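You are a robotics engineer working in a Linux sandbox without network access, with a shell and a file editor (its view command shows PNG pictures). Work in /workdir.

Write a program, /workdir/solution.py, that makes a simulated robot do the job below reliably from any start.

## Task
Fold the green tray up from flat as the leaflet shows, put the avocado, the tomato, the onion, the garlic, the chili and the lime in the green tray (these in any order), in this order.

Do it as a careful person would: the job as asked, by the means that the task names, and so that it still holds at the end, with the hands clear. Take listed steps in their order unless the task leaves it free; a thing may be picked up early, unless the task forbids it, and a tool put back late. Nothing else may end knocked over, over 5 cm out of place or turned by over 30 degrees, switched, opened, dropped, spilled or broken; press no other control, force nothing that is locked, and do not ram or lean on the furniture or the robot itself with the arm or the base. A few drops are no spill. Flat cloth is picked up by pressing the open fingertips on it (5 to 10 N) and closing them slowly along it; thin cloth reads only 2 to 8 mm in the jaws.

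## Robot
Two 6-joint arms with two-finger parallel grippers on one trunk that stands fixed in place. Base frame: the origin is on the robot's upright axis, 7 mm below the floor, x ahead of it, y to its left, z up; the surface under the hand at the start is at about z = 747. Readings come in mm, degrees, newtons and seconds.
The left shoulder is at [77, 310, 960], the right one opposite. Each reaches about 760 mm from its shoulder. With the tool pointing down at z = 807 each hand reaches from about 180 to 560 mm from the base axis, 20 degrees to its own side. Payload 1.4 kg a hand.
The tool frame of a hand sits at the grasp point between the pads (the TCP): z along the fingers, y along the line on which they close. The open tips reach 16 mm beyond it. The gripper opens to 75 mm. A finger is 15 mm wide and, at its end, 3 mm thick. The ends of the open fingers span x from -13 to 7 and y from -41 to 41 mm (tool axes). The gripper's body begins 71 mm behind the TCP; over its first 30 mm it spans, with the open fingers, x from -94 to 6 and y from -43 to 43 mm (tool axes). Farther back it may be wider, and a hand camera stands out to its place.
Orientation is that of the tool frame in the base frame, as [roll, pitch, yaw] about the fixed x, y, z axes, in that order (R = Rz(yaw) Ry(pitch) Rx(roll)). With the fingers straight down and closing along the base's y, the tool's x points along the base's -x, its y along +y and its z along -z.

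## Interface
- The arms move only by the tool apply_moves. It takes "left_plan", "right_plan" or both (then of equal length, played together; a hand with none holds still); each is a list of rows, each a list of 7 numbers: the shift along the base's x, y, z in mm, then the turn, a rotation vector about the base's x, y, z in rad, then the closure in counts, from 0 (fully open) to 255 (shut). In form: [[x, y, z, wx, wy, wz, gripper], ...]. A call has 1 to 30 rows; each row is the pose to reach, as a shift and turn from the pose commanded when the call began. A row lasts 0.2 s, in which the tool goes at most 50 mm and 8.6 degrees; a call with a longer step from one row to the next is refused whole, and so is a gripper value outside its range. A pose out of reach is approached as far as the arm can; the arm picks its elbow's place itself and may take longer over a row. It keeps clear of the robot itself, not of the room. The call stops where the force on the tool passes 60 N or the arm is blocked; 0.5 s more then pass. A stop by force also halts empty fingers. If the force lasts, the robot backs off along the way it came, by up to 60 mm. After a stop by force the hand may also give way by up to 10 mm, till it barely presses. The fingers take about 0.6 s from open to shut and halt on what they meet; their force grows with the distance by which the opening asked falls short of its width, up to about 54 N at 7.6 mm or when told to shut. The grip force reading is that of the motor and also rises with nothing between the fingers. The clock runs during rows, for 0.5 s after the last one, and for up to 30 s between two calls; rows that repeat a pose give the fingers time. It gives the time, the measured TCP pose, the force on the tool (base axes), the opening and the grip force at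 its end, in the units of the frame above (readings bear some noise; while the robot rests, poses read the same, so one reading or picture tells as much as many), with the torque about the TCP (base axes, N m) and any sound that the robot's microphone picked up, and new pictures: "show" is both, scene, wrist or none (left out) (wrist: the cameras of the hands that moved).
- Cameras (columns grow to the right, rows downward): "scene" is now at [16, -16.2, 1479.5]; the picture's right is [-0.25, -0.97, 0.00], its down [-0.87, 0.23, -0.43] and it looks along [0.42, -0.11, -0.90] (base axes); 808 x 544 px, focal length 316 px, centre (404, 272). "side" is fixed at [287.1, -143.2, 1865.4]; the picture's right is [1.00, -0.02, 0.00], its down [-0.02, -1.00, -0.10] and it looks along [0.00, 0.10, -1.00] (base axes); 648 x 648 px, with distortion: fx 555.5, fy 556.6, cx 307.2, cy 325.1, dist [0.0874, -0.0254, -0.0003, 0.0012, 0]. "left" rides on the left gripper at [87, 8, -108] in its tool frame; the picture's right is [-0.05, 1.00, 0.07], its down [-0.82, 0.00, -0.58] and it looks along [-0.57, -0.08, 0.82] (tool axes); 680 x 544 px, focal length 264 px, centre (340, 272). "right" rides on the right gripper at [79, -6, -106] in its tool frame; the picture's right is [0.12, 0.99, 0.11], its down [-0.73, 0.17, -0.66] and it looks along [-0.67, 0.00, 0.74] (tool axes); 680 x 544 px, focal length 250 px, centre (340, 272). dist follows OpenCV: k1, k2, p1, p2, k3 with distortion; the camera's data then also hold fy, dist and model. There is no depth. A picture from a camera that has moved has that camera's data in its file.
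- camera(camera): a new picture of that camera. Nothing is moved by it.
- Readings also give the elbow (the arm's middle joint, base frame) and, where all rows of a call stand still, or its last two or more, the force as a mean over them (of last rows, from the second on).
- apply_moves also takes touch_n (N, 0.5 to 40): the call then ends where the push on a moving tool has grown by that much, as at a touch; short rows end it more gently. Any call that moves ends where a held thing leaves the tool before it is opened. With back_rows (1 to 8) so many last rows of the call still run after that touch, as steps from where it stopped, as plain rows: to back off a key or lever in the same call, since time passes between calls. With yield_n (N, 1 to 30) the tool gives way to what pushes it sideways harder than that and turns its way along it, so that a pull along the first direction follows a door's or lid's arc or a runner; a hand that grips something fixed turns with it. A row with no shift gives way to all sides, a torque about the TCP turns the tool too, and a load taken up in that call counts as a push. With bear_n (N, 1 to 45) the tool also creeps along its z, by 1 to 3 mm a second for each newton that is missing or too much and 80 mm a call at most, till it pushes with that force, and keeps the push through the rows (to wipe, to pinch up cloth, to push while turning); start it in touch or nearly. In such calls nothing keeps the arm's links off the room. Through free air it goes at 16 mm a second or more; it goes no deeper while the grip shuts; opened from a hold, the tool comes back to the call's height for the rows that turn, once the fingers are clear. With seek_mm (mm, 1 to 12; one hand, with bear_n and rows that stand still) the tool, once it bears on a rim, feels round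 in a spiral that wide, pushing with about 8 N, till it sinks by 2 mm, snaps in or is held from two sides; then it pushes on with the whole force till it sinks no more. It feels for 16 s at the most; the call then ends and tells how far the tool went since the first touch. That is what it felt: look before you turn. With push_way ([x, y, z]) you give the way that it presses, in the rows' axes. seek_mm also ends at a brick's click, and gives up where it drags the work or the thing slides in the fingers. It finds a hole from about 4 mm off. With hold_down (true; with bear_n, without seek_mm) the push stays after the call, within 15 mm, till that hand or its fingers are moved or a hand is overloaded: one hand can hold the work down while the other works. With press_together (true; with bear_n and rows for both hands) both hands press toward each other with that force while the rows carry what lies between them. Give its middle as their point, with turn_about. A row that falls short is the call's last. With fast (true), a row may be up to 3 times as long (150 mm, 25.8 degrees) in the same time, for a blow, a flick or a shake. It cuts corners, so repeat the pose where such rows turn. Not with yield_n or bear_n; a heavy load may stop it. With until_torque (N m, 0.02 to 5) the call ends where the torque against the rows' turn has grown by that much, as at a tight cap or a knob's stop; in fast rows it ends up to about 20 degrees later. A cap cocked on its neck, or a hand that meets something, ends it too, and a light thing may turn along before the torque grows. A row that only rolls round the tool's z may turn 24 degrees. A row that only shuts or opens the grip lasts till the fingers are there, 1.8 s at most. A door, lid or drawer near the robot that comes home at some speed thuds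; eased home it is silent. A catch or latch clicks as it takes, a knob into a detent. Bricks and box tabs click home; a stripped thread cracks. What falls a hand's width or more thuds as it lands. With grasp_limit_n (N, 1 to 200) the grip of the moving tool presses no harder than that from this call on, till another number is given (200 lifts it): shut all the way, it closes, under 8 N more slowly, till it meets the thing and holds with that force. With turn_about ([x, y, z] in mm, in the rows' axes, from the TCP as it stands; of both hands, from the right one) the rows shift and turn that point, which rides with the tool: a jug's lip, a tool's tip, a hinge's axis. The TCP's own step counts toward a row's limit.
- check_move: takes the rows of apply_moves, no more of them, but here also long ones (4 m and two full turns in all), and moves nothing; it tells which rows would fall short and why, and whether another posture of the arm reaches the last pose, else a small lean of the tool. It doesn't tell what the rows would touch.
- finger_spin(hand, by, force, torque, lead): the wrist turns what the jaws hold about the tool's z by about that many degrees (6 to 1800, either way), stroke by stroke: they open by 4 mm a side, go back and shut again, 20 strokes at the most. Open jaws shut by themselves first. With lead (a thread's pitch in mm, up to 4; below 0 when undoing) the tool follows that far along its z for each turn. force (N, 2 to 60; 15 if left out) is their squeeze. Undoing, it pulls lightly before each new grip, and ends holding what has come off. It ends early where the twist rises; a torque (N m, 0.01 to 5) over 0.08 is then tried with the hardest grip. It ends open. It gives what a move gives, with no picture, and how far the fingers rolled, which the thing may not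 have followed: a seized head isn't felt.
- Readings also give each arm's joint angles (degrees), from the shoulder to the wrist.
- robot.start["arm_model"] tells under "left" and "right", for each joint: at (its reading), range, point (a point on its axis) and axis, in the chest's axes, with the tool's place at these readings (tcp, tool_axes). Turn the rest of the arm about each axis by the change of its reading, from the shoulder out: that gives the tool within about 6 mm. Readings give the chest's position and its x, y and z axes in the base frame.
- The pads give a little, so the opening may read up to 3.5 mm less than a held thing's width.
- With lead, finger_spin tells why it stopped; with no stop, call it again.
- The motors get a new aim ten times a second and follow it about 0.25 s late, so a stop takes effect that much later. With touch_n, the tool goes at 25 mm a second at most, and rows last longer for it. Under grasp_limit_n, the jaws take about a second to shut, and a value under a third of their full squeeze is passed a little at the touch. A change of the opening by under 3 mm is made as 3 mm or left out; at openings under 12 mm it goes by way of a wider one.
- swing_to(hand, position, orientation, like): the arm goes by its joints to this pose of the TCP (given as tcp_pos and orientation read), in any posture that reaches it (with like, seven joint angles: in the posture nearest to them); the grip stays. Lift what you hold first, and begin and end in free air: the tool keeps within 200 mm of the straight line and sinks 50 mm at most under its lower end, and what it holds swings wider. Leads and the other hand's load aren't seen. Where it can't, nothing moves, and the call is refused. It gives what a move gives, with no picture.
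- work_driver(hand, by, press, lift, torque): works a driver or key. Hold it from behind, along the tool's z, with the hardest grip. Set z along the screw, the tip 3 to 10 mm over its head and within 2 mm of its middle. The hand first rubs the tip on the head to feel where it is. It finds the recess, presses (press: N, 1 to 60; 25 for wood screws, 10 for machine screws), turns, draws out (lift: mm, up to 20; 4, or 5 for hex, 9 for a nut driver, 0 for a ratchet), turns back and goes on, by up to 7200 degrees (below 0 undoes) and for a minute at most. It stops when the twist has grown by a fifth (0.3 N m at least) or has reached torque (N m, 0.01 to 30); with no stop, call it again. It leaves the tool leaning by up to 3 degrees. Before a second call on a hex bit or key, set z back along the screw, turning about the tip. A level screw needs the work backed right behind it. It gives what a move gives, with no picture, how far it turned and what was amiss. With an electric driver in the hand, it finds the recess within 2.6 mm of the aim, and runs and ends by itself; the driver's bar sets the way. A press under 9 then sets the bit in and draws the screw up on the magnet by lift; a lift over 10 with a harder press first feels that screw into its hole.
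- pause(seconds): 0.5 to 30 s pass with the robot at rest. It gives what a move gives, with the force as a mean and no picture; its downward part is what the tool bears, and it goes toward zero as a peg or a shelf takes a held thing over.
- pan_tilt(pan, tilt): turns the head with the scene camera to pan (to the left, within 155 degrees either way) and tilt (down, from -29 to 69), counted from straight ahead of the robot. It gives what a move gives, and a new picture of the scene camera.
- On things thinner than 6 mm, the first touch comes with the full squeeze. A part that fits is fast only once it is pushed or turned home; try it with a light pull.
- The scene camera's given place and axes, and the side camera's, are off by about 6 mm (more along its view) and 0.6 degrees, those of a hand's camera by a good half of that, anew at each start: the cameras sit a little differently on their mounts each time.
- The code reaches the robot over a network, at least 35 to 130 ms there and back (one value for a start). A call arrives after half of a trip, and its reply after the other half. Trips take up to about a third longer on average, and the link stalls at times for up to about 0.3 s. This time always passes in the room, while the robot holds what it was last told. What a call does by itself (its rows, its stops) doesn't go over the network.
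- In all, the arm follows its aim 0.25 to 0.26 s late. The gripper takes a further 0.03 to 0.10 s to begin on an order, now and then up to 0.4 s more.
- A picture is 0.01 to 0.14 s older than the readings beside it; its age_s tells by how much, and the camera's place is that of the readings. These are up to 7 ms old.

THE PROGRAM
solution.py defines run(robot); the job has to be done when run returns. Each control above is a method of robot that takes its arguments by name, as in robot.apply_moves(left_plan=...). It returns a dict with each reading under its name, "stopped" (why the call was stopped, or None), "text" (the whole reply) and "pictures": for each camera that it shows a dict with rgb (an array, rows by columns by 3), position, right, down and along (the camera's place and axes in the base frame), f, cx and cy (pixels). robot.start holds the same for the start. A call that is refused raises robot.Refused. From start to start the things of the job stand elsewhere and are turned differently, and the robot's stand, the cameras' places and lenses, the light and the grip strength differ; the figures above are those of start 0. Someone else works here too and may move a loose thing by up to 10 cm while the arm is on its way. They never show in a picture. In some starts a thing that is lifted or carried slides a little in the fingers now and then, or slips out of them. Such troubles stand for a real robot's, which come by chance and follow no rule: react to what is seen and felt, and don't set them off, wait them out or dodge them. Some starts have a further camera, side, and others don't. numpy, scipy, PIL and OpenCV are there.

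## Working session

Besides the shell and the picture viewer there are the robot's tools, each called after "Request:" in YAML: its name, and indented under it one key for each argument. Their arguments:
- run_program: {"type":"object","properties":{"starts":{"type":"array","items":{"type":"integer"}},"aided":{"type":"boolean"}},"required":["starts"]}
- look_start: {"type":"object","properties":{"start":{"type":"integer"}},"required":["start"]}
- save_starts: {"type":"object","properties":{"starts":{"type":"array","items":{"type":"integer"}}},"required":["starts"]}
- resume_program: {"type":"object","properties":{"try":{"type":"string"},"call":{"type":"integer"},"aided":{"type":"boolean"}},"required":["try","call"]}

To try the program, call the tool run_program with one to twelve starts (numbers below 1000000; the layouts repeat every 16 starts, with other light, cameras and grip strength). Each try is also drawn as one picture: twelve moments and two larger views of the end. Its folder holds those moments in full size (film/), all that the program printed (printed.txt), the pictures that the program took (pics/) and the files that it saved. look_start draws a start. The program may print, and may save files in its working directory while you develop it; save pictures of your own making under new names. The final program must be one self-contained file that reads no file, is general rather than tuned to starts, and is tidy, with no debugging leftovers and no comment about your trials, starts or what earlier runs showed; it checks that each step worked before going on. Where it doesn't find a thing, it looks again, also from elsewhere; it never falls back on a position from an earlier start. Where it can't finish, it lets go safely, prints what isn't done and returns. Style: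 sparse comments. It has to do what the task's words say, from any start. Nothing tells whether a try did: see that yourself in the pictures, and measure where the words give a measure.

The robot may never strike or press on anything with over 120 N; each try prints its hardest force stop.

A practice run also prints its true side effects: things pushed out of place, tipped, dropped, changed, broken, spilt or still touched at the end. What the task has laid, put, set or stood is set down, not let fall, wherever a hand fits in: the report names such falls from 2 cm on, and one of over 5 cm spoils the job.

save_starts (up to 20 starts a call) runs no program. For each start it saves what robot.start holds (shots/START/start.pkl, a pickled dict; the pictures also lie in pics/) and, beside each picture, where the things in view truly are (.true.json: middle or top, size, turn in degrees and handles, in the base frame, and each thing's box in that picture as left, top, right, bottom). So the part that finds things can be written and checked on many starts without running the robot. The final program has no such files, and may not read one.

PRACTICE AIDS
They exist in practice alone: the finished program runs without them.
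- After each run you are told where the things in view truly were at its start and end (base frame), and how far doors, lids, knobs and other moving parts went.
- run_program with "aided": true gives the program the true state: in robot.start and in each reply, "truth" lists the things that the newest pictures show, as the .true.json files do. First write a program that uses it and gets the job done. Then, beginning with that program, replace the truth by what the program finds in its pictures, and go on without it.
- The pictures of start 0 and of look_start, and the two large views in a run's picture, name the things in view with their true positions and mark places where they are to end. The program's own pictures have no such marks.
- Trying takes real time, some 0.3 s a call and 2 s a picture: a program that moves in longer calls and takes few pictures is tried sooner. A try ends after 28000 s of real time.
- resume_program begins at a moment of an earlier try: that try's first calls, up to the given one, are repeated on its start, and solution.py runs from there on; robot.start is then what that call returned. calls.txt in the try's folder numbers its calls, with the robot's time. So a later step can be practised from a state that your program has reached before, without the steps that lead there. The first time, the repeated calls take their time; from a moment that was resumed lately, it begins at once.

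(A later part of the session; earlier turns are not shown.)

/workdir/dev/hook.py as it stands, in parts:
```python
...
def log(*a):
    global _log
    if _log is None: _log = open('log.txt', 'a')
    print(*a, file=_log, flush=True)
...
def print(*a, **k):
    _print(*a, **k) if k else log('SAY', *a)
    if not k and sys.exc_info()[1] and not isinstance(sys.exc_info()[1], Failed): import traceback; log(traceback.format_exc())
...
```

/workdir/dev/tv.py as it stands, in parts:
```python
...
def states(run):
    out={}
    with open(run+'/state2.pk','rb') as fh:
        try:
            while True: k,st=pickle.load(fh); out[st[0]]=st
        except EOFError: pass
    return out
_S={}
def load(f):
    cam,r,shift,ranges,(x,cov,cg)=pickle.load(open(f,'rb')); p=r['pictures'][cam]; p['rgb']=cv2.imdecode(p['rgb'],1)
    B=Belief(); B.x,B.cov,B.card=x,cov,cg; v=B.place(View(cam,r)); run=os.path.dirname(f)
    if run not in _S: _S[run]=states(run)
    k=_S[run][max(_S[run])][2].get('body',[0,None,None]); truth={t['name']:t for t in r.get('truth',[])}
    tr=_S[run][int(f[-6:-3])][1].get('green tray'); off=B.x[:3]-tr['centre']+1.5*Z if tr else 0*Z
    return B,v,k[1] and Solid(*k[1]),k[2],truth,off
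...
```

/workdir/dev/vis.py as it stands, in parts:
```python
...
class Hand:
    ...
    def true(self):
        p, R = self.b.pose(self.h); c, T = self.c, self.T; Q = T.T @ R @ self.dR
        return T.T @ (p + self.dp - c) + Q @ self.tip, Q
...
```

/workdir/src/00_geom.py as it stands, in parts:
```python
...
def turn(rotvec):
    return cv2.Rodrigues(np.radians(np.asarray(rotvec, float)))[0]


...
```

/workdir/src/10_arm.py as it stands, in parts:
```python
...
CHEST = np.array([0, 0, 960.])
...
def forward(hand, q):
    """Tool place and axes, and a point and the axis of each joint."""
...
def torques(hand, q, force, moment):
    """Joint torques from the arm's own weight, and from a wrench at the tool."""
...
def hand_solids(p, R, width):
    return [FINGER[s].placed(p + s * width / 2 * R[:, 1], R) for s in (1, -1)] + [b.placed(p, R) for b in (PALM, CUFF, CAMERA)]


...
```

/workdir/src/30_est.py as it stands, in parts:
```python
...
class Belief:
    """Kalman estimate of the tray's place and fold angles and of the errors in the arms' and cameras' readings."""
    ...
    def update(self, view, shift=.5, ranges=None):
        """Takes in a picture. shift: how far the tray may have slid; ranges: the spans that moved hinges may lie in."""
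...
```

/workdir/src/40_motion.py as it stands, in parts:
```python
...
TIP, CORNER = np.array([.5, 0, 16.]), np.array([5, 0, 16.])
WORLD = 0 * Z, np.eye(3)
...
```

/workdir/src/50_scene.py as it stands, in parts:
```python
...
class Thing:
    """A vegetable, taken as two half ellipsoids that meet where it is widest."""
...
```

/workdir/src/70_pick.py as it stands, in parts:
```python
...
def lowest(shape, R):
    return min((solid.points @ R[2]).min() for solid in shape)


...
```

View /workdir/runs/107_start109/both.png

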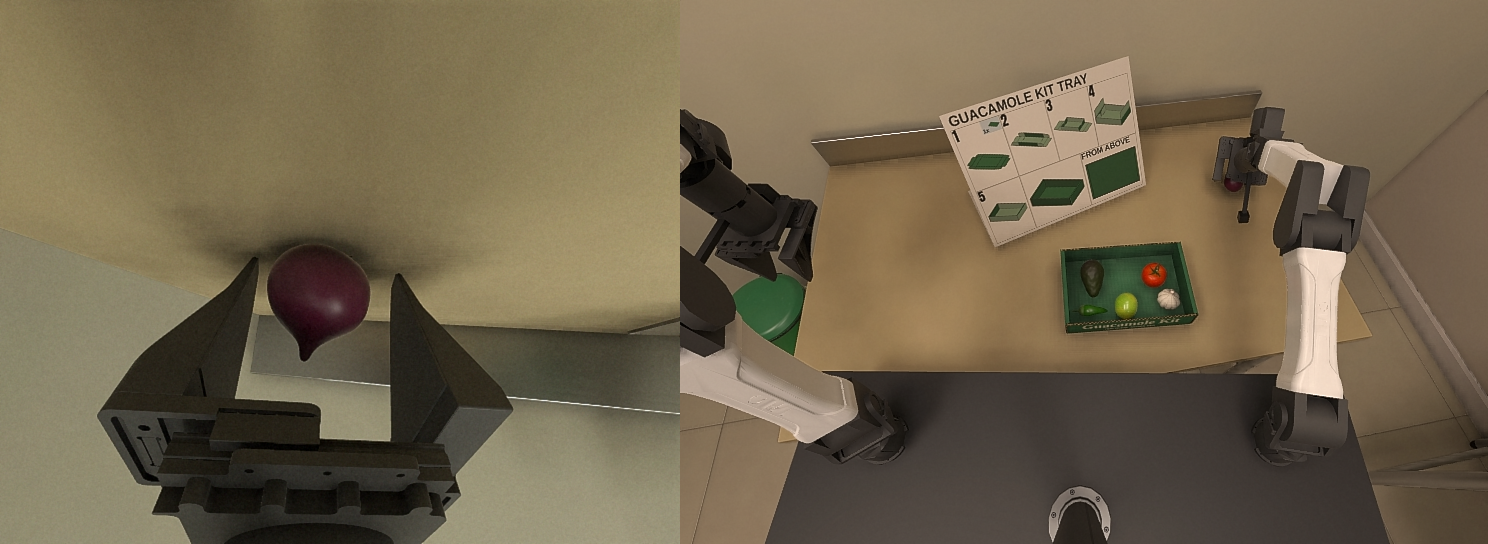

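```bash
cd /workdir && grep -v "^left" runs/107_start109/log.txt; sed -n 140,200p src/30_est.py
```

```text
time_s: 918.6
right_tcp_pos: [671.5, -395.0, 737.5]
right_orientation: [-178.6, 34.0, 172.3]
right_wrist_force: [-5.9, 0.6, 12.9]
right_mean force: [-7.2, 0.02, 11.96]
right_moment: [0.1, 0.0, 0.02]
right_grip_width: 75.0
right_gripper_force: 0.1
right_joint angles: [-8.6, 76.2, 0.0, 41.6, 28.2, 90.9, -0.7]
right_elbow: [333.1, -340.9, 1023.0]
chest position: [-0.4, 0.3, 959.8]
chest axes: [[1.0, 0.0, 0.0005], [0.0, 1.0, -0.0002], [-0.0005, 0.0002, 1.0]]
head pan, tilt: [0.0, 62.1]
[ 684.7 -396.3  758.5] [[-0.8  0.2  0.6]
 [ 0.1  1.  -0.1]
 [-0.7 -0.  -0.8]] (array([ 671.5, -395. ,  737.5]), array([[-0.8,  0.1,  0.6],
       [ 0.1,  1. , -0.1],
       [-0.6, -0. , -0.8]]))
        x = self.x if x is None else x
        offset, flex, _ = x[self.ARM[hand]].reshape(3, 6)
        q = inverse(hand, *read_pose(reading, hand))
        force = np.array(reading[hand + '_wrist_force'])
        weight, load = torques(hand, q, force, reading[hand + '_moment'])
        p, R = forward(hand, q + offset + flex * (weight + load * np.clip(norm(force) / 6 - .5, 0, 1)))[:2]
        lean = turn(x[self.TRUNK[3:]])
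        return CHEST + x[self.TRUNK[:3]] + lean @ (p - CHEST), lean @ R

    def joints_for(self, hand, p, R, push=0 * Z, point=0 * Z):
        """The joint command that brings the tool truly to a pose while a point of it pushes with a force."""
        offset, flex, _ = self.x[self.ARM[hand]].reshape(3, 6)
        lean = turn(self.x[self.TRUNK[3:]])
        q = inverse(hand, CHEST + lean.T @ (p - CHEST - self.x[self.TRUNK[:3]]), lean.T @ R)
        weight, load = torques(hand, q, -push, np.cross(R @ point, -push) / 1000)
        command = q - offset - flex * (weight + load) - SERVO_GIVE * load
        return command, min(slack(command), q[2] - JOINT_RANGE[2, 0])

    def camera(self, view, x):
        eye, axes = view.told
        if view.name in HANDS:
            (p0, R0), (p, R) = read_pose(view.reading, view.name), self.tool(view.name, view.reading, x)
            mount = x[self.ARM[view.name][12:]]
            eye, axes = p + R @ (R0.T @ (eye - p0) + mount[:3]), R @ turn(mount[3:]) @ R0.T @ axes
        else:
            eye, axes = eye + axes @ x[self.HEAD[:3]], axes @ turn(x[self.HEAD[3:]])
        return eye + x[self.JITTER[:3]], turn(x[self.JITTER[3:]]) @ axes

    def place(self, view):
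        """Gives a new picture its camera's place and the robot's parts that may hide things in it."""
        load = norm(view.reading[view.name + '_wrist_force']) if view.name in HANDS else 0
        self.forget(self.JITTER, np.repeat([.9, .22], 3) * max(1 + 2 * self.finished, load / 8), 0)
        view.eye, view.axes = self.camera(view, self.x)
        view.robot = []
        for hand in HANDS:
            view.robot += hand_solids(*self.tool(hand, view.reading), view.reading[hand + '_grip_width'])[:4 + (hand != view.name)]
            if hand != view.name:
                view.robot += link_solids(hand, inverse(hand, *read_pose(view.reading, hand)))
        view.card = self.card.get(view.name, view.card)
        return view

    def camera_slopes(self, view, x):
        parts = np.r_[self.TRUNK, self.ARM[view.name]] if view.name in HANDS else self.HEAD
        eye, axes = self.camera(view, x)
        slopes = np.zeros((6, len(x)))
        for i in np.r_[parts, self.JITTER]:
            moved, turned = self.camera(view, x + .01 * (np.arange(len(x)) == i))
            spin = turned @ axes.T
            slopes[:, i] = np.r_[moved - eye, spin[2, 1], spin[0, 2], spin[1, 0]] / .01
        return slopes

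    def fit(self, view, names, reaches, start):
        """Fits the named panels' edges to the picture, from coarse to fine."""
        x, prior = start.copy(), np.linalg.inv(self.cov)
        slopes = self.camera_slopes(view, x)
        for reach in reaches:
            view.eye, view.axes = self.camera(view, x)
            if reach == 4:
                slopes = self.camera_slopes(view, x)
            poses = self.panels(x)
            points, outward, normals, carried = edge_samples(poses, names)
```

```bash
cd /workdir && cat dev/tv.py dev/sv.py | head -60; python - <<'E'
import json,glob,collections,numpy as np
S=collections.defaultdict(dict)
for d in sorted(glob.glob('/workdir/shots/*')):
    for f in glob.glob(d+'/**/*.true.json',recursive=True):
        j=json.load(open(f)); j=j if isinstance(j,list) else j.get('things',j)
        for t in j:
            if 'tray' not in t['name'] and 'size' in t: S[t['name']][int(d.split('/')[-1])]=t['size']
for n,v in S.items():
    a=np.array([v[k] for k in sorted(v)]); print(n,len(a),a.mean(0).round(1),a.std(0).round(1),a.min(0),a.max(0))
E
```

```text
# tv.py 'glob of view files' [cam filter] : find things in saved views
exec(open('/workdir/dev/base.py').read())
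VEG=('avocado','lime','chili','tomato','onion','garlic')
def states(run):
    out={}
    with open(run+'/state2.pk','rb') as fh:
        try:
            while True: k,st=pickle.load(fh); out[st[0]]=st
        except EOFError: pass
    return out
_S={}
def load(f):
    cam,r,shift,ranges,(x,cov,cg)=pickle.load(open(f,'rb')); p=r['pictures'][cam]; p['rgb']=cv2.imdecode(p['rgb'],1)
    B=Belief(); B.x,B.cov,B.card=x,cov,cg; v=B.place(View(cam,r)); run=os.path.dirname(f)
    if run not in _S: _S[run]=states(run)
    k=_S[run][max(_S[run])][2].get('body',[0,None,None]); truth={t['name']:t for t in r.get('truth',[])}
    tr=_S[run][int(f[-6:-3])][1].get('green tray'); off=B.x[:3]-tr['centre']+1.5*Z if tr else 0*Z
    return B,v,k[1] and Solid(*k[1]),k[2],truth,off
SPH=unit(np.random.randn(800,3))
def draw(v,things):
    im=v.reading['pictures'][v.name]['rgb'][...,::-1].copy()
    for t in things:
        if t: cv2.polylines(im,[cv2.convexHull((v.project(t.centre+SPH*t.radii_towards(SPH)@t.axes.T)*16).astype(np.int32))],True,(255,0,255),1,cv2.LINE_AA,4); cv2.putText(im,t.name[0],tuple((v.project(t.centre)+12).astype(int).tolist()),0,.6,(255,0,0),2)
    return im
if __name__=='__main__':
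    ims=[]
    for f in sorted(glob.glob('/workdir/runs/'+sys.argv[1]+'/view*.pk')):
        B,v,leaf,edge,truth,off=load(f)
        if v.name=='scene': continue
        p,R=B.tool(v.name,v.reading); n=min((k for k in VEG if k in truth),key=lambda k:norm(p+110*R[:,2]-truth[k]['centre']))
        t0=time.time(); g=Tabletop(v,B,leaf).find(n); t=truth[n]
        print(f[14:-3],n,g and ((g.centre-off-t['centre']).round(),(2*g.radii-t['size']).round(),round((g.yaw-t['yaw']+90)%180-90)),'%.1f'%(time.time()-t0))
        c=np.clip(v.project(np.array(t['centre'])+off).astype(int),90,[590,454]); ims.append(draw(v,[g])[c[1]-90:c[1]+90,c[0]-90:c[0]+90])
    grid(ims,6,200)
# sv.py RUN n... : redo identify on saved views and draw
__name__='x'; exec(open('/workdir/dev/tv.py').read())
class Bd: pass
def redo(run,n,level=None):
    f=(glob.glob(f'{run}/view{n:03d}.pk')+glob.glob(f'{run}/look{n:03d}.pk'))[0]; B,v,leaf,edge,truth,off=load(f); B.finished=B.x[B.FOLD].min()>60
    ex=_S[run][n][2]; b=Bd(); b.belief=B; b.leaflet=leaf; b.empty_spots=[]; b.surveyed={}; b.lifted=ex.get('lifted',set()); ex=_S[run][n-1][2]
    b.things,b.packed=({k:Thing(*x) for k,x in d.items()} for d in ex.get('things',({},{})))
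    if v.name=='scene': sight_tray(B,v)
    r=identify(b,v,level); T=_S[run][n][1]
    os.environ.get('Q') or print(n,*['%s%s%s z%.0f %.1f'%(k[0],(t.middle-off-T[k]['centre'])[:2].round().astype(int).tolist(),(2*t.radii[:2]).round().astype(int).tolist(),t.centre[2]-t.radii[2]-B.x[2],t.doubt) for k,t in r.items()])
    return draw(v,r.values())
ims=[]
for a in sys.argv[1:]:
    if '_' in a: run=glob.glob('/workdir/runs/'+a)[0]
    else: ims.append(redo(run,int(a)))
c=min(len(ims),3 if len(ims) not in (4,7,8,10,11,12) else 4); grid(ims,c,min(680,1400//c))
avocado 32 [90.3 57.4 54.3] [3.5 2.2 2.2] [82. 52. 49.] [95. 60. 57.]
tomato 32 [54.  54.2 40.9] [2.4 2.3 2.1] [50. 50. 38.] [58. 58. 44.]
onion 32 [51.2 51.8 53.4] [2.8 2.8 2.7] [47. 48. 50.] [55. 56. 58.]
garlic 32 [48. 48. 43.] [0. 0. 0.] [48. 48. 43.] [48. 48. 43.]
chili 32 [84.5 26.9 20.9] [3.7 1.1 0.9] [77. 25. 19.] [90. 29. 22.]
lime 32 [54.3 45.6 44.1] [2.3 1.8 1.9] [51. 43. 41.] [58. 49. 47.]
```

```bash
cd /workdir && cat > dev/felt.py <<'E'
__name__='x'; exec(open('/workdir/dev/tv.py').read())
import re
out=[]
for run in sorted(glob.glob('/workdir/runs/08[5-9]*')+glob.glob('/workdir/runs/09[0-8]*')+glob.glob('/workdir/runs/100*')):
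    if not os.path.exists(run+'/log.txt'): continue
    L=open(run+'/log.txt').read().split('\n'); S=None
    for i,l in enumerate(L):
        m=re.match(r'#(\d+) ~felt (-?\d+) F(\S+)',l)
        if not m: continue
        lo=[x for x in L[:i] if '~lower' in x][-1]; se=[x for x in L[:i] if '~sees' in x and 'NOT' not in x][-1]
        lean=int(re.search(r'lean(\d+)',lo)[1])
        S=S or states(run); n=int(m[1]); n0=int(lo.split()[0][1:]); nv=int(se.split()[0][1:])
        name=S[n][2]['target']
        if name not in S[n][1]: continue
        sv={(int(x.split()[0])):np.array(x.split()[1:],float) for x in open(run+'/servo.txt')}
        B=Belief(); B.__dict__.update(S[n][3]); row=[]
        for k in (n0,n):
            r=sv[k]; hand='left' if r[0]>0 else 'right'; qc,q,F=r[2:8],r[8:14],r[14:17]
            off,flex,_=B.x[B.ARM[hand]].reshape(3,6); ln=turn(B.x[B.TRUNK[3:]]); w=S[n][4][int(r[0])]['width']
            def lev(q,share):
                wt,ld=torques(hand,q,F,np.cross(forward(hand,q)[1]@CORNER,F)/1000); p,R=forward(hand,q+off+flex*(wt+share*ld))[:2]
                p,R=CHEST+B.x[B.TRUNK[:3]]+ln@(p-CHEST),ln@R
                return p[2]+lowest(hand_solids(*WORLD,w)[:2],R)-B.x[2]
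            row+=[lev(qc,0),lev(q,0),lev(q,1),F[2]]
        try: Bv,v,*_=load(f'{run}/view{nv:03d}.pk')
        except Exception as e: continue
        t=Thing(*S[nv][2]['things'][0][name]); zfit=float(re.search(r' z(-?\d+)',se)[1]); size=S[n][1][name]['size']
        out.append((os.path.basename(run),n,name,lean,float(m[2]),*row,zfit,2*t.radii[1],size[1],v.eye[2]-B.x[2],2*t.radii[0],size[0]))
    _S.clear()
pickle.dump(out,open('/workdir/dev/felt.pk','wb')); print(len(out))
E
python dev/felt.py && python - <<'E'
import pickle,numpy as np,collections
O=pickle.load(open('/workdir/dev/felt.pk','rb'))
ratio={}
for nm in set(o[2] for o in O):
    r=[o[14]/o[15]*(o[16]-o[4])/(o[16]-o[13]) for o in O if o[2]==nm and o[3]<=12]; ratio[nm]=np.median(r); print(nm,len(r),'%.3f %.3f'%(np.median(r),np.std(r)))
def tl(o): return o[16]-(o[16]-o[13])*o[15]*ratio[o[2]]/o[14]
for lo,hi in ((0,12),(13,27),(28,90)):
    A=np.array([[o[4],o[9],o[10],o[11],o[13],0]-np.array(tl(o)) for o in O if lo<=o[3]<=hi and not(o[0]=='100_start109' and o[1]>530)]); print(lo,hi,len(A),'felt cmd noload load vision zero',A.mean(0).round(1),A.std(0).round(1))
for o in O:
    if o[3]>=28 and not(o[0]=='100_start109' and o[1]>530): print(o[0][:3],o[0][9:],o[1],o[2][:3],o[3],'felt%3d'%o[4],'|',*['%3d'%round(x) for x in o[5:13]],'| vis%3d true%3d'%(o[13],round(tl(o))))
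E
```

```text
221
garlic 26 0.954 0.073
tomato 22 1.013 0.017
onion 17 0.938 0.011
avocado 24 0.983 0.018
lime 29 1.015 0.014
chili 39 0.932 0.050
0 12 157 felt cmd noload load vision zero [-0.3 -6.2 -1.6 -0.1 -0.3 -0.3] [7.5 7.4 7.4 7.5 6.4 7.7]
13 27 23 felt cmd noload load vision zero [ 2.3 -6.2 -0.2  2.5 -1.7 -0.5] [4.3 4.8 4.3 4.3 4.3 4.5]
28 90 31 felt cmd noload load vision zero [ 6.2 -4.8  2.6  6.7 -0.4  3.6] [5.7 5.8 4.9 5.9 5.4 5.1]
089 10 445 gar 38 felt  1 |  -2  -1   4   3  -9  -3   1   8 | vis -7 true-12
090 12 522 chi 36 felt -1 |   2   2   1   0 -10  -3  -1   8 | vis  0 true  9
090 5 438 tom 36 felt  2 |   2   5   4   1  -5   0   4   5 | vis  5 true -1
090 5 457 tom 36 felt  1 |   2   4   3   1 -10  -2   1   8 | vis  3 true -3
090 5 482 oni 38 felt  5 |  -2   1   0   1  -9  -1   5  10 | vis -1 true -3
090 5 507 oni 38 felt  2 |  -2   0   0   2 -14  -2   2  10 | vis -2 true  0
090 8 449 avo 36 felt  0 |   2   4   4   0 -10  -4   1   9 | vis -2 true-14
091 5 445 tom 36 felt  4 |   2   4   3   1  -5  -1   5   8 | vis -3 true -5
091 5 470 oni 38 felt  5 |  -2   1   2   2  -9  -1   6   9 | vis -7 true -4
092 13 619 oni 40 felt  6 |   2   5   3   1  -5   3   5  10 | vis -7 true -1
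092 42 451 gar 38 felt  5 |  -2   0   0   2  -9  -2   6   9 | vis-11 true -9
092 43 509 tom 32 felt  3 |   2   3   2   0  -5   0   4   6 | vis -2 true -3
092 46 444 oni 36 felt  0 |   2   3   2   0  -5  -1   2   5 | vis -3 true -3
092 47 514 oni 36 felt -2 |   3   5   4   0  -9  -4   0   6 | vis -7 true -7
097 3 492 chi 32 felt  0 |   2   3   2   1 -10  -2   0  13 | vis -1 true -1
097 33 479 gar 38 felt  5 |  -4   4   8   9 -11   2   5  15 | vis -2 true -2
097 37 581 tom 36 felt  0 |   2   1   3  -1  -5  -1   1   5 | vis -4 true -7
097 37 605 oni 38 felt  4 |  -2   0   2   1  -9  -2   4   9 | vis -7 true -4
097 40 501 avo 44 felt  1 |   2   6   5   1 -10  -1   3   6 | vis -4 true-12
097 44 469 chi 36 felt  1 |   2   5   5   1 -10  -1   1   8 | vis -4 true  8
100 101 470 tom 36 felt  1 |   2   4   3   0  -5   0   3   6 | vis -3 true -6
100 101 494 oni 38 felt  1 |  -2   0  -1   1  -8  -2   1   8 | vis -7 true -4
100 108 463 chi 36 felt  3 |   2   3   4   2 -10  -1   4   8 | vis -7 true -5
100 108 480 chi 38 felt  3 |  -8  -1   2  10 -15  -3   2  18 | vis -7 true  2
100 108 494 chi 50 felt  0 |   5   7   6   1  -7  -1   0   6 | vis -1 true  0
100 108 510 chi 38 felt  2 |  -7  -1   4   8 -14  -3   2  15 | vis -7 true-10
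100 108 531 chi 38 felt  5 |  -6   0   4   9 -13  -2   4  14 | vis -4 true-10
100 108 563 chi 40 felt  1 |   2   3   2   0  -5   0   1   6 | vis -4 true -3
100 109 512 oni 40 felt  9 |   2   6   6   5  -5   4   8  11 | vis -8 true -1
100 109 524 oni 40 felt 13 |   2   6   6   6  -5   5  13  13 | vis -7 true  0
100 110 478 oni 36 felt  2 |   2   4   6   0  -5   0   3   7 | vis -3 true -2
```

```bash
cd /workdir && python - <<'E'
import glob,re,os,numpy as np
rows=[]
for run in sorted(glob.glob('runs/09[0-8]*')+glob.glob('runs/100*')):
    if not os.path.exists(run+'/log.txt'): continue
    L=open(run+'/log.txt').read().split('\n')
    P=lambda s:[float(v) for v in re.findall(r'-?\d+\.?\d*',s.split('~sees')[1])]
    for i,l in enumerate(L):
        if '~felt' in l and '~sees' in L[i+1] and l.split()[0]!=L[i+1].split()[0] and int(L[i+1].split()[0][1:])==int(l.split()[0][1:])+1:
            prev=[x for x in L[:i] if '~sees' in x and 'NOT' not in x][-1]
            nxt=[x for x in L[i:] if ' pick ' in x or 'SAY' in x]
            if 'NOT' in L[i+1]: print(run[5:],L[i+1],nxt[0][:40]); continue
            a,b=P(prev),P(L[i+1]); rows.append((b[-1]-a[-1],np.hypot(b[0]-a[0],b[1]-a[1]),run[5:],prev.split('~sees')[1],L[i+1].split('~sees')[1],nxt[0][:28] if nxt else ''))
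d=np.array([r[:2] for r in rows]); print(len(d),np.percentile(d,[10,50,75,90,95],axis=0).T.round(1))
for r in sorted(rows,reverse=True):
    if (r[0]>.35 or r[1]>7) and r[2]!='100_start110': print('%.1f %.0f'%r[:2],*r[2:])
E
grep -h " pick onion" runs/09[0-8]*/log.txt runs/100*/log.txt | awk '{print $4,$5}' | tr '\n' ';'
```

```text
090_start1 #371 ~sees NOT ['avocado', 'lime', 'onion'] #376 pick chili w25.3 27.0 [-6,0,9]
090_start12 #415 ~sees NOT [] #420 pick onion w49.8 52.0 [-6,0,-5]
090_start6 #598 ~sees NOT ['garlic'] #603 pick chili w15.6 27.0 [-6,0,7]
090_start7 #475 ~sees NOT ['onion', 'tomato'] #480 pick garlic w46.1 48.0 [-6,0,0]
092_start46 #314 ~sees NOT ['chili'] #319 pick avocado w57.0 60.0 [-6,0,-3]
097_start38 #364 ~sees NOT [] #369 pick chili w16.8 27.0 [-10,0,9]
100_start102 #425 ~sees NOT [] #430 pick chili w24.5 27.0 [-11,0,6]
100_start108 #464 ~sees NOT [] SAY Looking again: the jaws missed the c
177 [[0.1 0.3 0.5 0.7 0.9]
 [1.  3.  4.5 7.  9.9]]
1.3 2 090_start8  [-7,3] [45,45] z-1 in[-6,1,54] 0.3  [-5,3] [48,51] z-1 in[-8,0,-5] 1.6 #426 pick garlic w47.3 48.0 
1.1 8 090_start8  [-7,1] [68,24] z2 in[-8,-2,57] 1.1  [-15,2] [57,20] z-3 in[5,0,8] 2.2 #345 pick chili w20.5 28.0 [
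1.0 5 090_start5  [-4,0] [63,25] z1 in[-6,-2,60] 0.8  [-1,4] [74,29] z-1 in[-9,0,3] 1.8 #362 pick chili w25.2 27.0 [
0.9 5 090_start12  [3,3] [42,39] z-8 in[-4,2,64] 1.2  [-2,4] [36,33] z-1 in[-2,-1,4] 2.1 #501 pick garlic w47.7 48.0 
0.8 2 090_start8  [-10,4] [59,55] z3 in[-8,0,47] 0.5  [-9,2] [63,60] z-3 in[-10,-1,-8] 1.3 #372 pick tomato w52.4 55.0 
0.7 5 100_start101  [-6,3] [95,25] z3 in[-6,1,58] 0.6  [-7,-2] [91,23] z-2 in[-27,0,7] 1.3 #398 pick chili w24.4 27.0 [
0.7 3 092_start13  [-11,1] [90,24] z-6 in[-6,-1,68] 0.6  [-13,-1] [97,25] z-2 in[-28,-5,5] 1.3 #519 pick chili w20.5 25.0 [
0.7 8 092_start32  [-2,0] [99,26] z1 in[-4,-1,59] 0.8  [-6,-7] [98,26] z-3 in[-26,1,5] 1.5 #358 pick chili w26.2 29.0 [
0.7 8 090_start1  [-8,4] [88,55] z-0 in[10,3,81] 0.7  [-3,10] [75,53] z0 in[-2,0,-1] 1.4 #461 pick avocado w52.4 57.0
0.7 3 090_start1  [-3,-1] [54,45] z-1 in[-9,-1,52] 0.3  [-2,2] [58,50] z0 in[-6,3,-8] 1.0 #429 pick lime w41.6 44.0 [-
0.7 3 100_start108  [-1,-8] [56,53] z3 in[-9,0,48] 0.8  [-1,-5] [58,56] z1 in[-5,2,-8] 1.5 #364 pick tomato w49.4 52.0 
0.7 3 090_start4  [-1,0] [46,45] z-1 in[-7,0,55] 0.3  [-1,-3] [48,45] z-2 in[-5,-3,-2] 1.0 #441 pick garlic w46.2 48.0 
0.7 2 100_start108  [-4,-2] [51,50] z0 in[-9,-2,49] 0.5  [-4,0] [50,50] z1 in[-4,0,-8] 1.2 #442 pick onion w49.8 52.0 [
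0.6 619 090_start6  [-2,1] [64,26] z2 in[-1,-4,61] 1.6  [610,93] [61,22] z-55 in[-517,349,65] 2.2 SAY Looking again: the chili
0.6 503 090_start6  [-11,6] [68,27] z7 in[3,0,50] 1.9  [466,167] [59,22] z-49 in[-379,341,60] 2.5 SAY Looking again: the chili
0.6 6 097_start33  [-4,-1] [97,26] z-1 in[-3,2,60] 0.7  [-8,-6] [95,25] z-0 in[-27,2,6] 1.3 #353 pick chili w24.9 27.0 [
0.6 6 097_start37  [-6,3] [95,25] z2 in[-4,0,60] 0.7  [-9,-2] [93,25] z-2 in[-27,-2,6] 1.3 #508 pick chili w24.5 27.0 [
0.6 5 092_start47  [-9,-4] [94,23] z-2 in[-3,0,66] 0.7  [-14,-5] [91,22] z1 in[-2,2,7] 1.3 #413 pick chili w24.8 27.0 [
0.6 1 090_start7  [-6,2] [66,26] z3 in[-7,0,56] 1.2  [-5,3] [71,27] z-1 in[-6,1,4] 1.8 #332 pick chili w26.2 28.0 [
0.6 0 090_start12  [0,1] [58,53] z2 in[-5,1,48] 1.0  [0,1] [53,62] z1 in[-5,0,-8] 1.6 #391 pick tomato w46.2 52.0 
0.6 2 090_start4  [1,2] [57,47] z2 in[-4,0,47] 0.4  [2,4] [57,47] z1 in[-5,-1,-6] 1.0 #387 pick lime w45.0 47.0 [-
0.6 2 090_start7  [-4,-1] [58,55] z2 in[-4,-2,47] 0.9  [-4,-3] [61,58] z1 in[-9,0,-7] 1.5 #387 pick tomato w53.8 56.0 
0.6 5 092_start43  [3,0] [95,25] z0 in[-3,2,61] 0.8  [1,-5] [94,24] z-1 in[-27,4,7] 1.4 #437 pick chili w24.0 27.0 [
0.6 4 097_start38  [-10,0] [50,49] z-3 in[-7,1,53] 1.1  [-14,-1] [50,50] z-1 in[-3,-1,-8] 1.7 #422 pick onion w48.2 51.0 [
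0.6 4 090_start1  [-1,-4] [58,55] z2 in[-9,1,49] 0.8  [-3,-1] [56,58] z2 in[-2,1,-7] 1.4 #402 pick tomato w51.3 55.0 
0.5 9 090_start4  [4,-2] [68,26] z4 in[-4,0,56] 1.1  [8,-10] [61,22] z1 in[3,-1,7] 1.6 #361 pick chili w19.2 28.0 [
0.5 7 090_start6  [9,11] [44,46] z-1 in[-1,4,56] 0.4  [9,4] [45,44] z-1 in[2,-1,1] 0.9 #463 pick garlic w49.0 48.0 
0.5 4 090_start7  [0,-8] [100,58] z4 in[-8,-5,43] 1.1  [-4,-9] [101,62] z2 in[-3,0,-10] 1.6 #548 pick avocado w18.8 59.0
0.5 3 097_start39  [0,-4] [97,26] z4 in[-6,0,58] 0.7  [-1,-1] [104,27] z1 in[-3,0,4] 1.2 #375 pick chili w26.4 28.0 [
0.5 3 097_start37  [-4,6] [47,47] z-1 in[-10,4,54] 0.4  [-1,5] [46,46] z1 in[-6,0,-2] 0.9 #534 pick garlic w46.6 48.0 
0.5 3 090_start3  [-4,-1] [57,54] z2 in[-5,1,48] 0.7  [-7,-1] [54,54] z0 in[-3,0,-5] 1.2 #431 pick tomato w49.6 54.0 
0.5 2 097_start36  [-4,0] [50,50] z-4 in[-6,0,52] 1.0  [-6,-1] [49,48] z2 in[-3,-1,-6] 1.5 #471 pick onion w50.2 52.0 [
0.5 2 092_start46  [-8,-1] [96,25] z-0 in[-3,0,61] 0.7  [-6,0] [92,24] z0 in[-7,1,7] 1.2 #346 pick chili w23.6 26.0 [
0.5 2 097_start44  [-7,-1] [45,45] z-2 in[-8,0,56] 0.3  [-5,-1] [43,44] z0 in[-6,1,-1] 0.8 #421 pick garlic w47.8 48.0 
0.5 2 092_start42  [-14,1] [51,51] z-3 in[-8,2,50] 0.3  [-16,1] [50,50] z-2 in[-5,-1,-8] 0.8 #354 pick onion w50.7 53.0 [
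0.5 2 090_start8  [-5,-2] [48,47] z-4 in[-9,0,51] 0.8  [-7,-2] [47,48] z-2 in[-1,-1,-8] 1.3 #400 pick onion w46.6 49.0 [
0.5 1 090_start8  [-2,1] [53,43] z-2 in[-7,-1,52] 0.4  [-1,0] [53,44] z-2 in[-5,-1,-5] 0.9 #318 pick lime w40.7 43.0 [-
0.5 1 097_start44  [-3,-1] [51,50] z-1 in[-9,2,50] 0.4  [-4,-1] [50,50] z1 in[-5,1,-8] 0.9 #448 pick onion w50.0 52.0 [
0.5 1 090_start6  [-1,0] [56,46] z1 in[-4,0,49] 1.4  [-1,-1] [56,47] z0 in[-5,0,-6] 1.9 #406 pick lime w43.0 45.0 [-
0.5 1 090_start12  [6,1] [56,46] z1 in[-6,1,47] 0.4  [6,2] [56,46] z-1 in[-6,0,-6] 0.9 #474 pick lime w44.2 45.0 [-
0.5 3 100_start109  [-4,-1] [88,23] z-5 in[-5,0,67] 0.9  [-7,-2] [89,24] z-2 in[-4,0,7] 1.4 #411 pick chili w23.0 25.0 [
0.5 2 090_start5  [-1,6] [43,44] z-3 in[-16,4,56] 0.9  [0,4] [41,41] z2 in[-3,-2,0] 1.4 #389 pick garlic w46.7 48.0 
0.5 2 090_start1  [1,-1] [49,47] z-4 in[-4,0,57] 0.9  [-1,0] [48,47] z1 in[-3,0,-7] 1.4 #489 pick onion w48.3 49.0 [
0.5 2 090_start4  [-4,1] [55,53] z-0 in[-5,3,52] 0.9  [-2,1] [57,55] z-2 in[-6,1,-5] 1.4 #415 pick tomato w49.5 52.0 
0.5 448 090_start6  [-10,4] [67,27] z5 in[1,0,55] 1.8  [429,92] [58,22] z-46 in[-371,260,53] 2.3 SAY Looking again: the chili
0.4 10 090_start7  [-1,-3] [101,57] z6 in[-11,1,46] 1.2  [-8,-10] [98,62] z4 in[-1,-8,-12] 1.6 #528 pick avocado w0.0 59.0 
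0.4 6 090_start7  [0,-5] [103,57] z6 in[-7,-1,44] 1.2  [-4,-9] [100,62] z3 in[-2,-4,-9] 1.6 #507 pick avocado w0.0 59.0 
0.4 3 100_start101  [-10,-4] [108,58] z-1 in[-6,0,50] 0.7  [-11,-7] [120,61] z-2 in[-3,0,-13] 1.1 #372 pick avocado w56.8 59.0
0.4 3 100_start100  [2,-5] [96,24] z0 in[-5,2,60] 0.7  [2,-8] [92,23] z1 in[-4,0,7] 1.1 #421 pick chili w26.7 28.0 [
0.4 46 090_start7  [-2,2] [45,44] z-2 in[-6,1,56] 0.6  [-2,48] [46,46] z83 in[1,46,-85] 1.0 SAY Looking again: the garli
0.4 10 092_start42  [5,-4] [54,45] z-5 in[-3,-2,57] 0.5  [-5,-3] [53,43] z8 in[6,3,-7] 0.9 #432 pick lime w40.8 43.0 [-
0.4 7 090_start7  [3,1] [94,57] z2 in[-8,-2,47] 0.9  [-4,1] [86,51] z0 in[2,0,-8] 1.3 #573 pick avocado w55.7 59.0
0.4 5 090_start3  [6,-2] [43,45] z-4 in[-4,2,60] 0.6  [1,0] [42,40] z3 in[1,0,1] 1.0 #510 pick garlic w47.6 48.0 
0.4 5 092_start41  [0,-2] [95,25] z1 in[-4,1,59] 0.6  [-1,3] [91,24] z-1 in[-25,0,6] 1.0 #360 pick chili w24.6 27.0 [
0.4 5 092_start34  [-8,-5] [51,51] z-1 in[-5,-1,52] 0.4  [-13,-6] [50,52] z-0 in[-2,-1,-10] 0.8 #420 pick onion w52.3 54.0 [
0.4 5 092_start41  [-6,-3] [111,58] z-2 in[-5,3,52] 0.4  [-10,-6] [117,59] z-2 in[-4,1,-10] 0.8 #334 pick avocado w57.0 59.0
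0.4 4 097_start3  [7,-3] [111,57] z-2 in[-5,0,52] 0.5  [9,-7] [117,58] z0 in[-2,1,-11] 0.9 #365 pick avocado w52.5 57.0
0.4 4 097_start39  [-2,3] [58,56] z3 in[-5,1,44] 0.9  [1,1] [57,59] z-1 in[-6,0,-9] 1.3 #428 pick tomato w53.2 56.0 
0.4 3 092_start47  [0,2] [58,53] z0 in[-7,1,53] 0.9  [-3,2] [57,55] z-2 in[-2,-1,-4] 1.3 #467 pick tomato w46.4 51.0 
0.4 3 090_start7  [-14,2] [50,50] z-2 in[-6,1,51] 0.4  [-17,2] [49,51] z0 in[-3,0,-9] 0.8 #360 pick onion w50.1 53.0 [
0.4 2 092_start34  [1,0] [110,58] z0 in[-5,1,48] 0.4  [3,1] [117,59] z-1 in[-7,1,-12] 0.8 #341 pick avocado w55.4 59.0
0.4 1 097_start37  [-10,-2] [110,58] z1 in[-7,1,49] 0.6  [-11,-3] [119,61] z-2 in[-2,0,-13] 1.0 #481 pick avocado w55.9 59.0
0.4 1 097_start36  [-2,0] [57,47] z2 in[-6,-1,47] 0.4  [-3,1] [58,48] z-0 in[-5,0,-8] 0.8 #392 pick lime w44.6 47.0 [-
0.4 1 092_start46  [2,0] [44,46] z0 in[-6,1,52] 0.5  [1,1] [43,45] z-0 in[-7,0,-1] 0.9 #424 pick garlic w46.2 48.0 
0.4 1 092_start46  [-10,-1] [57,47] z1 in[-6,-1,50] 0.4  [-11,0] [56,49] z0 in[-5,0,-8] 0.8 #372 pick lime w44.0 46.0 [-
0.4 1 097_start3  [-5,0] [53,52] z2 in[-4,0,49] 0.4  [-5,-1] [51,52] z0 in[-5,0,-10] 0.8 #444 pick onion w53.9 56.0 [
0.4 1 090_start3  [-4,-2] [52,53] z0 in[-4,2,48] 0.5  [-5,-2] [52,52] z1 in[-5,1,-10] 0.9 #483 pick onion w53.6 56.0 [
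0.4 3 097_start44  [7,0] [55,46] z2 in[-6,0,49] 0.3  [9,2] [56,47] z-0 in[-5,0,-7] 0.7 #394 pick lime w44.0 45.0 [-
0.4 2 092_start47  [-6,-2] [47,47] z-1 in[-5,-1,55] 0.3  [-8,-1] [46,46] z-1 in[-5,0,-2] 0.7 #493 pick garlic w45.6 48.0 
0.4 365 090_start6  [-13,7] [69,28] z10 in[5,1,48] 2.1  [91,-343] [59,23] z-31 in[-235,-283,40] 2.5 SAY Looking again: the chili
0.4 3 090_start3  [-3,-5] [66,23] z-0 in[0,-3,62] 1.1  [-5,-3] [69,26] z1 in[3,2,5] 1.5 #538 pick chili w17.4 25.0 [
0.4 1 097_start40  [-8,6] [51,50] z3 in[0,0,49] 0.8  [-7,6] [53,50] z-1 in[-7,1,-5] 1.2 #480 pick garlic w45.4 48.0 
0.4 0 097_start40  [-1,3] [59,56] z2 in[-7,-1,47] 1.0  [-1,3] [57,60] z1 in[-3,-2,-9] 1.4 #426 pick tomato w51.6 55.0 
0.3 743 090_start6  [-8,4] [67,27] z5 in[2,-1,52] 1.8  [723,136] [60,23] z-61 in[-617,422,71] 2.1 SAY Looking again: the chili
0.3 16 097_start3  [1,-1] [46,47] z1 in[2,-6,57] 0.4  [-13,7] [46,48] z3 in[10,-5,-1] 0.7 #471 pick garlic w42.3 48.0 
0.2 9 097_start38  [-4,-1] [56,51] z-1 in[-2,-7,53] 1.2  [-3,8] [52,55] z2 in[-6,9,-1] 1.4 #476 pick tomato w46.6 50.0 
0.1 8 097_start39  [-1,-3] [115,58] z-0 in[-4,3,50] 0.7  [-9,-5] [116,58] z3 in[-1,-8,-9] 0.8 #402 pick avocado w55.9 59.0
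0.0 11 100_start102  [10,7] [45,46] z-5 in[-8,-6,59] 0.7  [8,18] [49,48] z1 in[2,0,-2] 0.7 #486 pick garlic w44.9 48.0 
w48.3 49.0;w49.8 52.0;w53.6 56.0;w50.0 52.0;w48.5 51.0;w50.1 53.0;w46.6 49.0;w50.4 55.0;w46.9 49.0;w46.4 48.0;w52.3 54.0;w47.0 48.0;w50.7 53.0;w47.1 49.0;w54.2 55.0;w54.4 56.0;w53.9 56.0;w47.7 49.0;w50.2 52.0;w53.3 55.0;w48.2 51.0;w50.9 53.0;w46.2 49.0;w50.0 52.0;w49.9 52.0;w53.5 55.0;w49.0 51.0;w49.8 52.0;w54.0 55.0;
```

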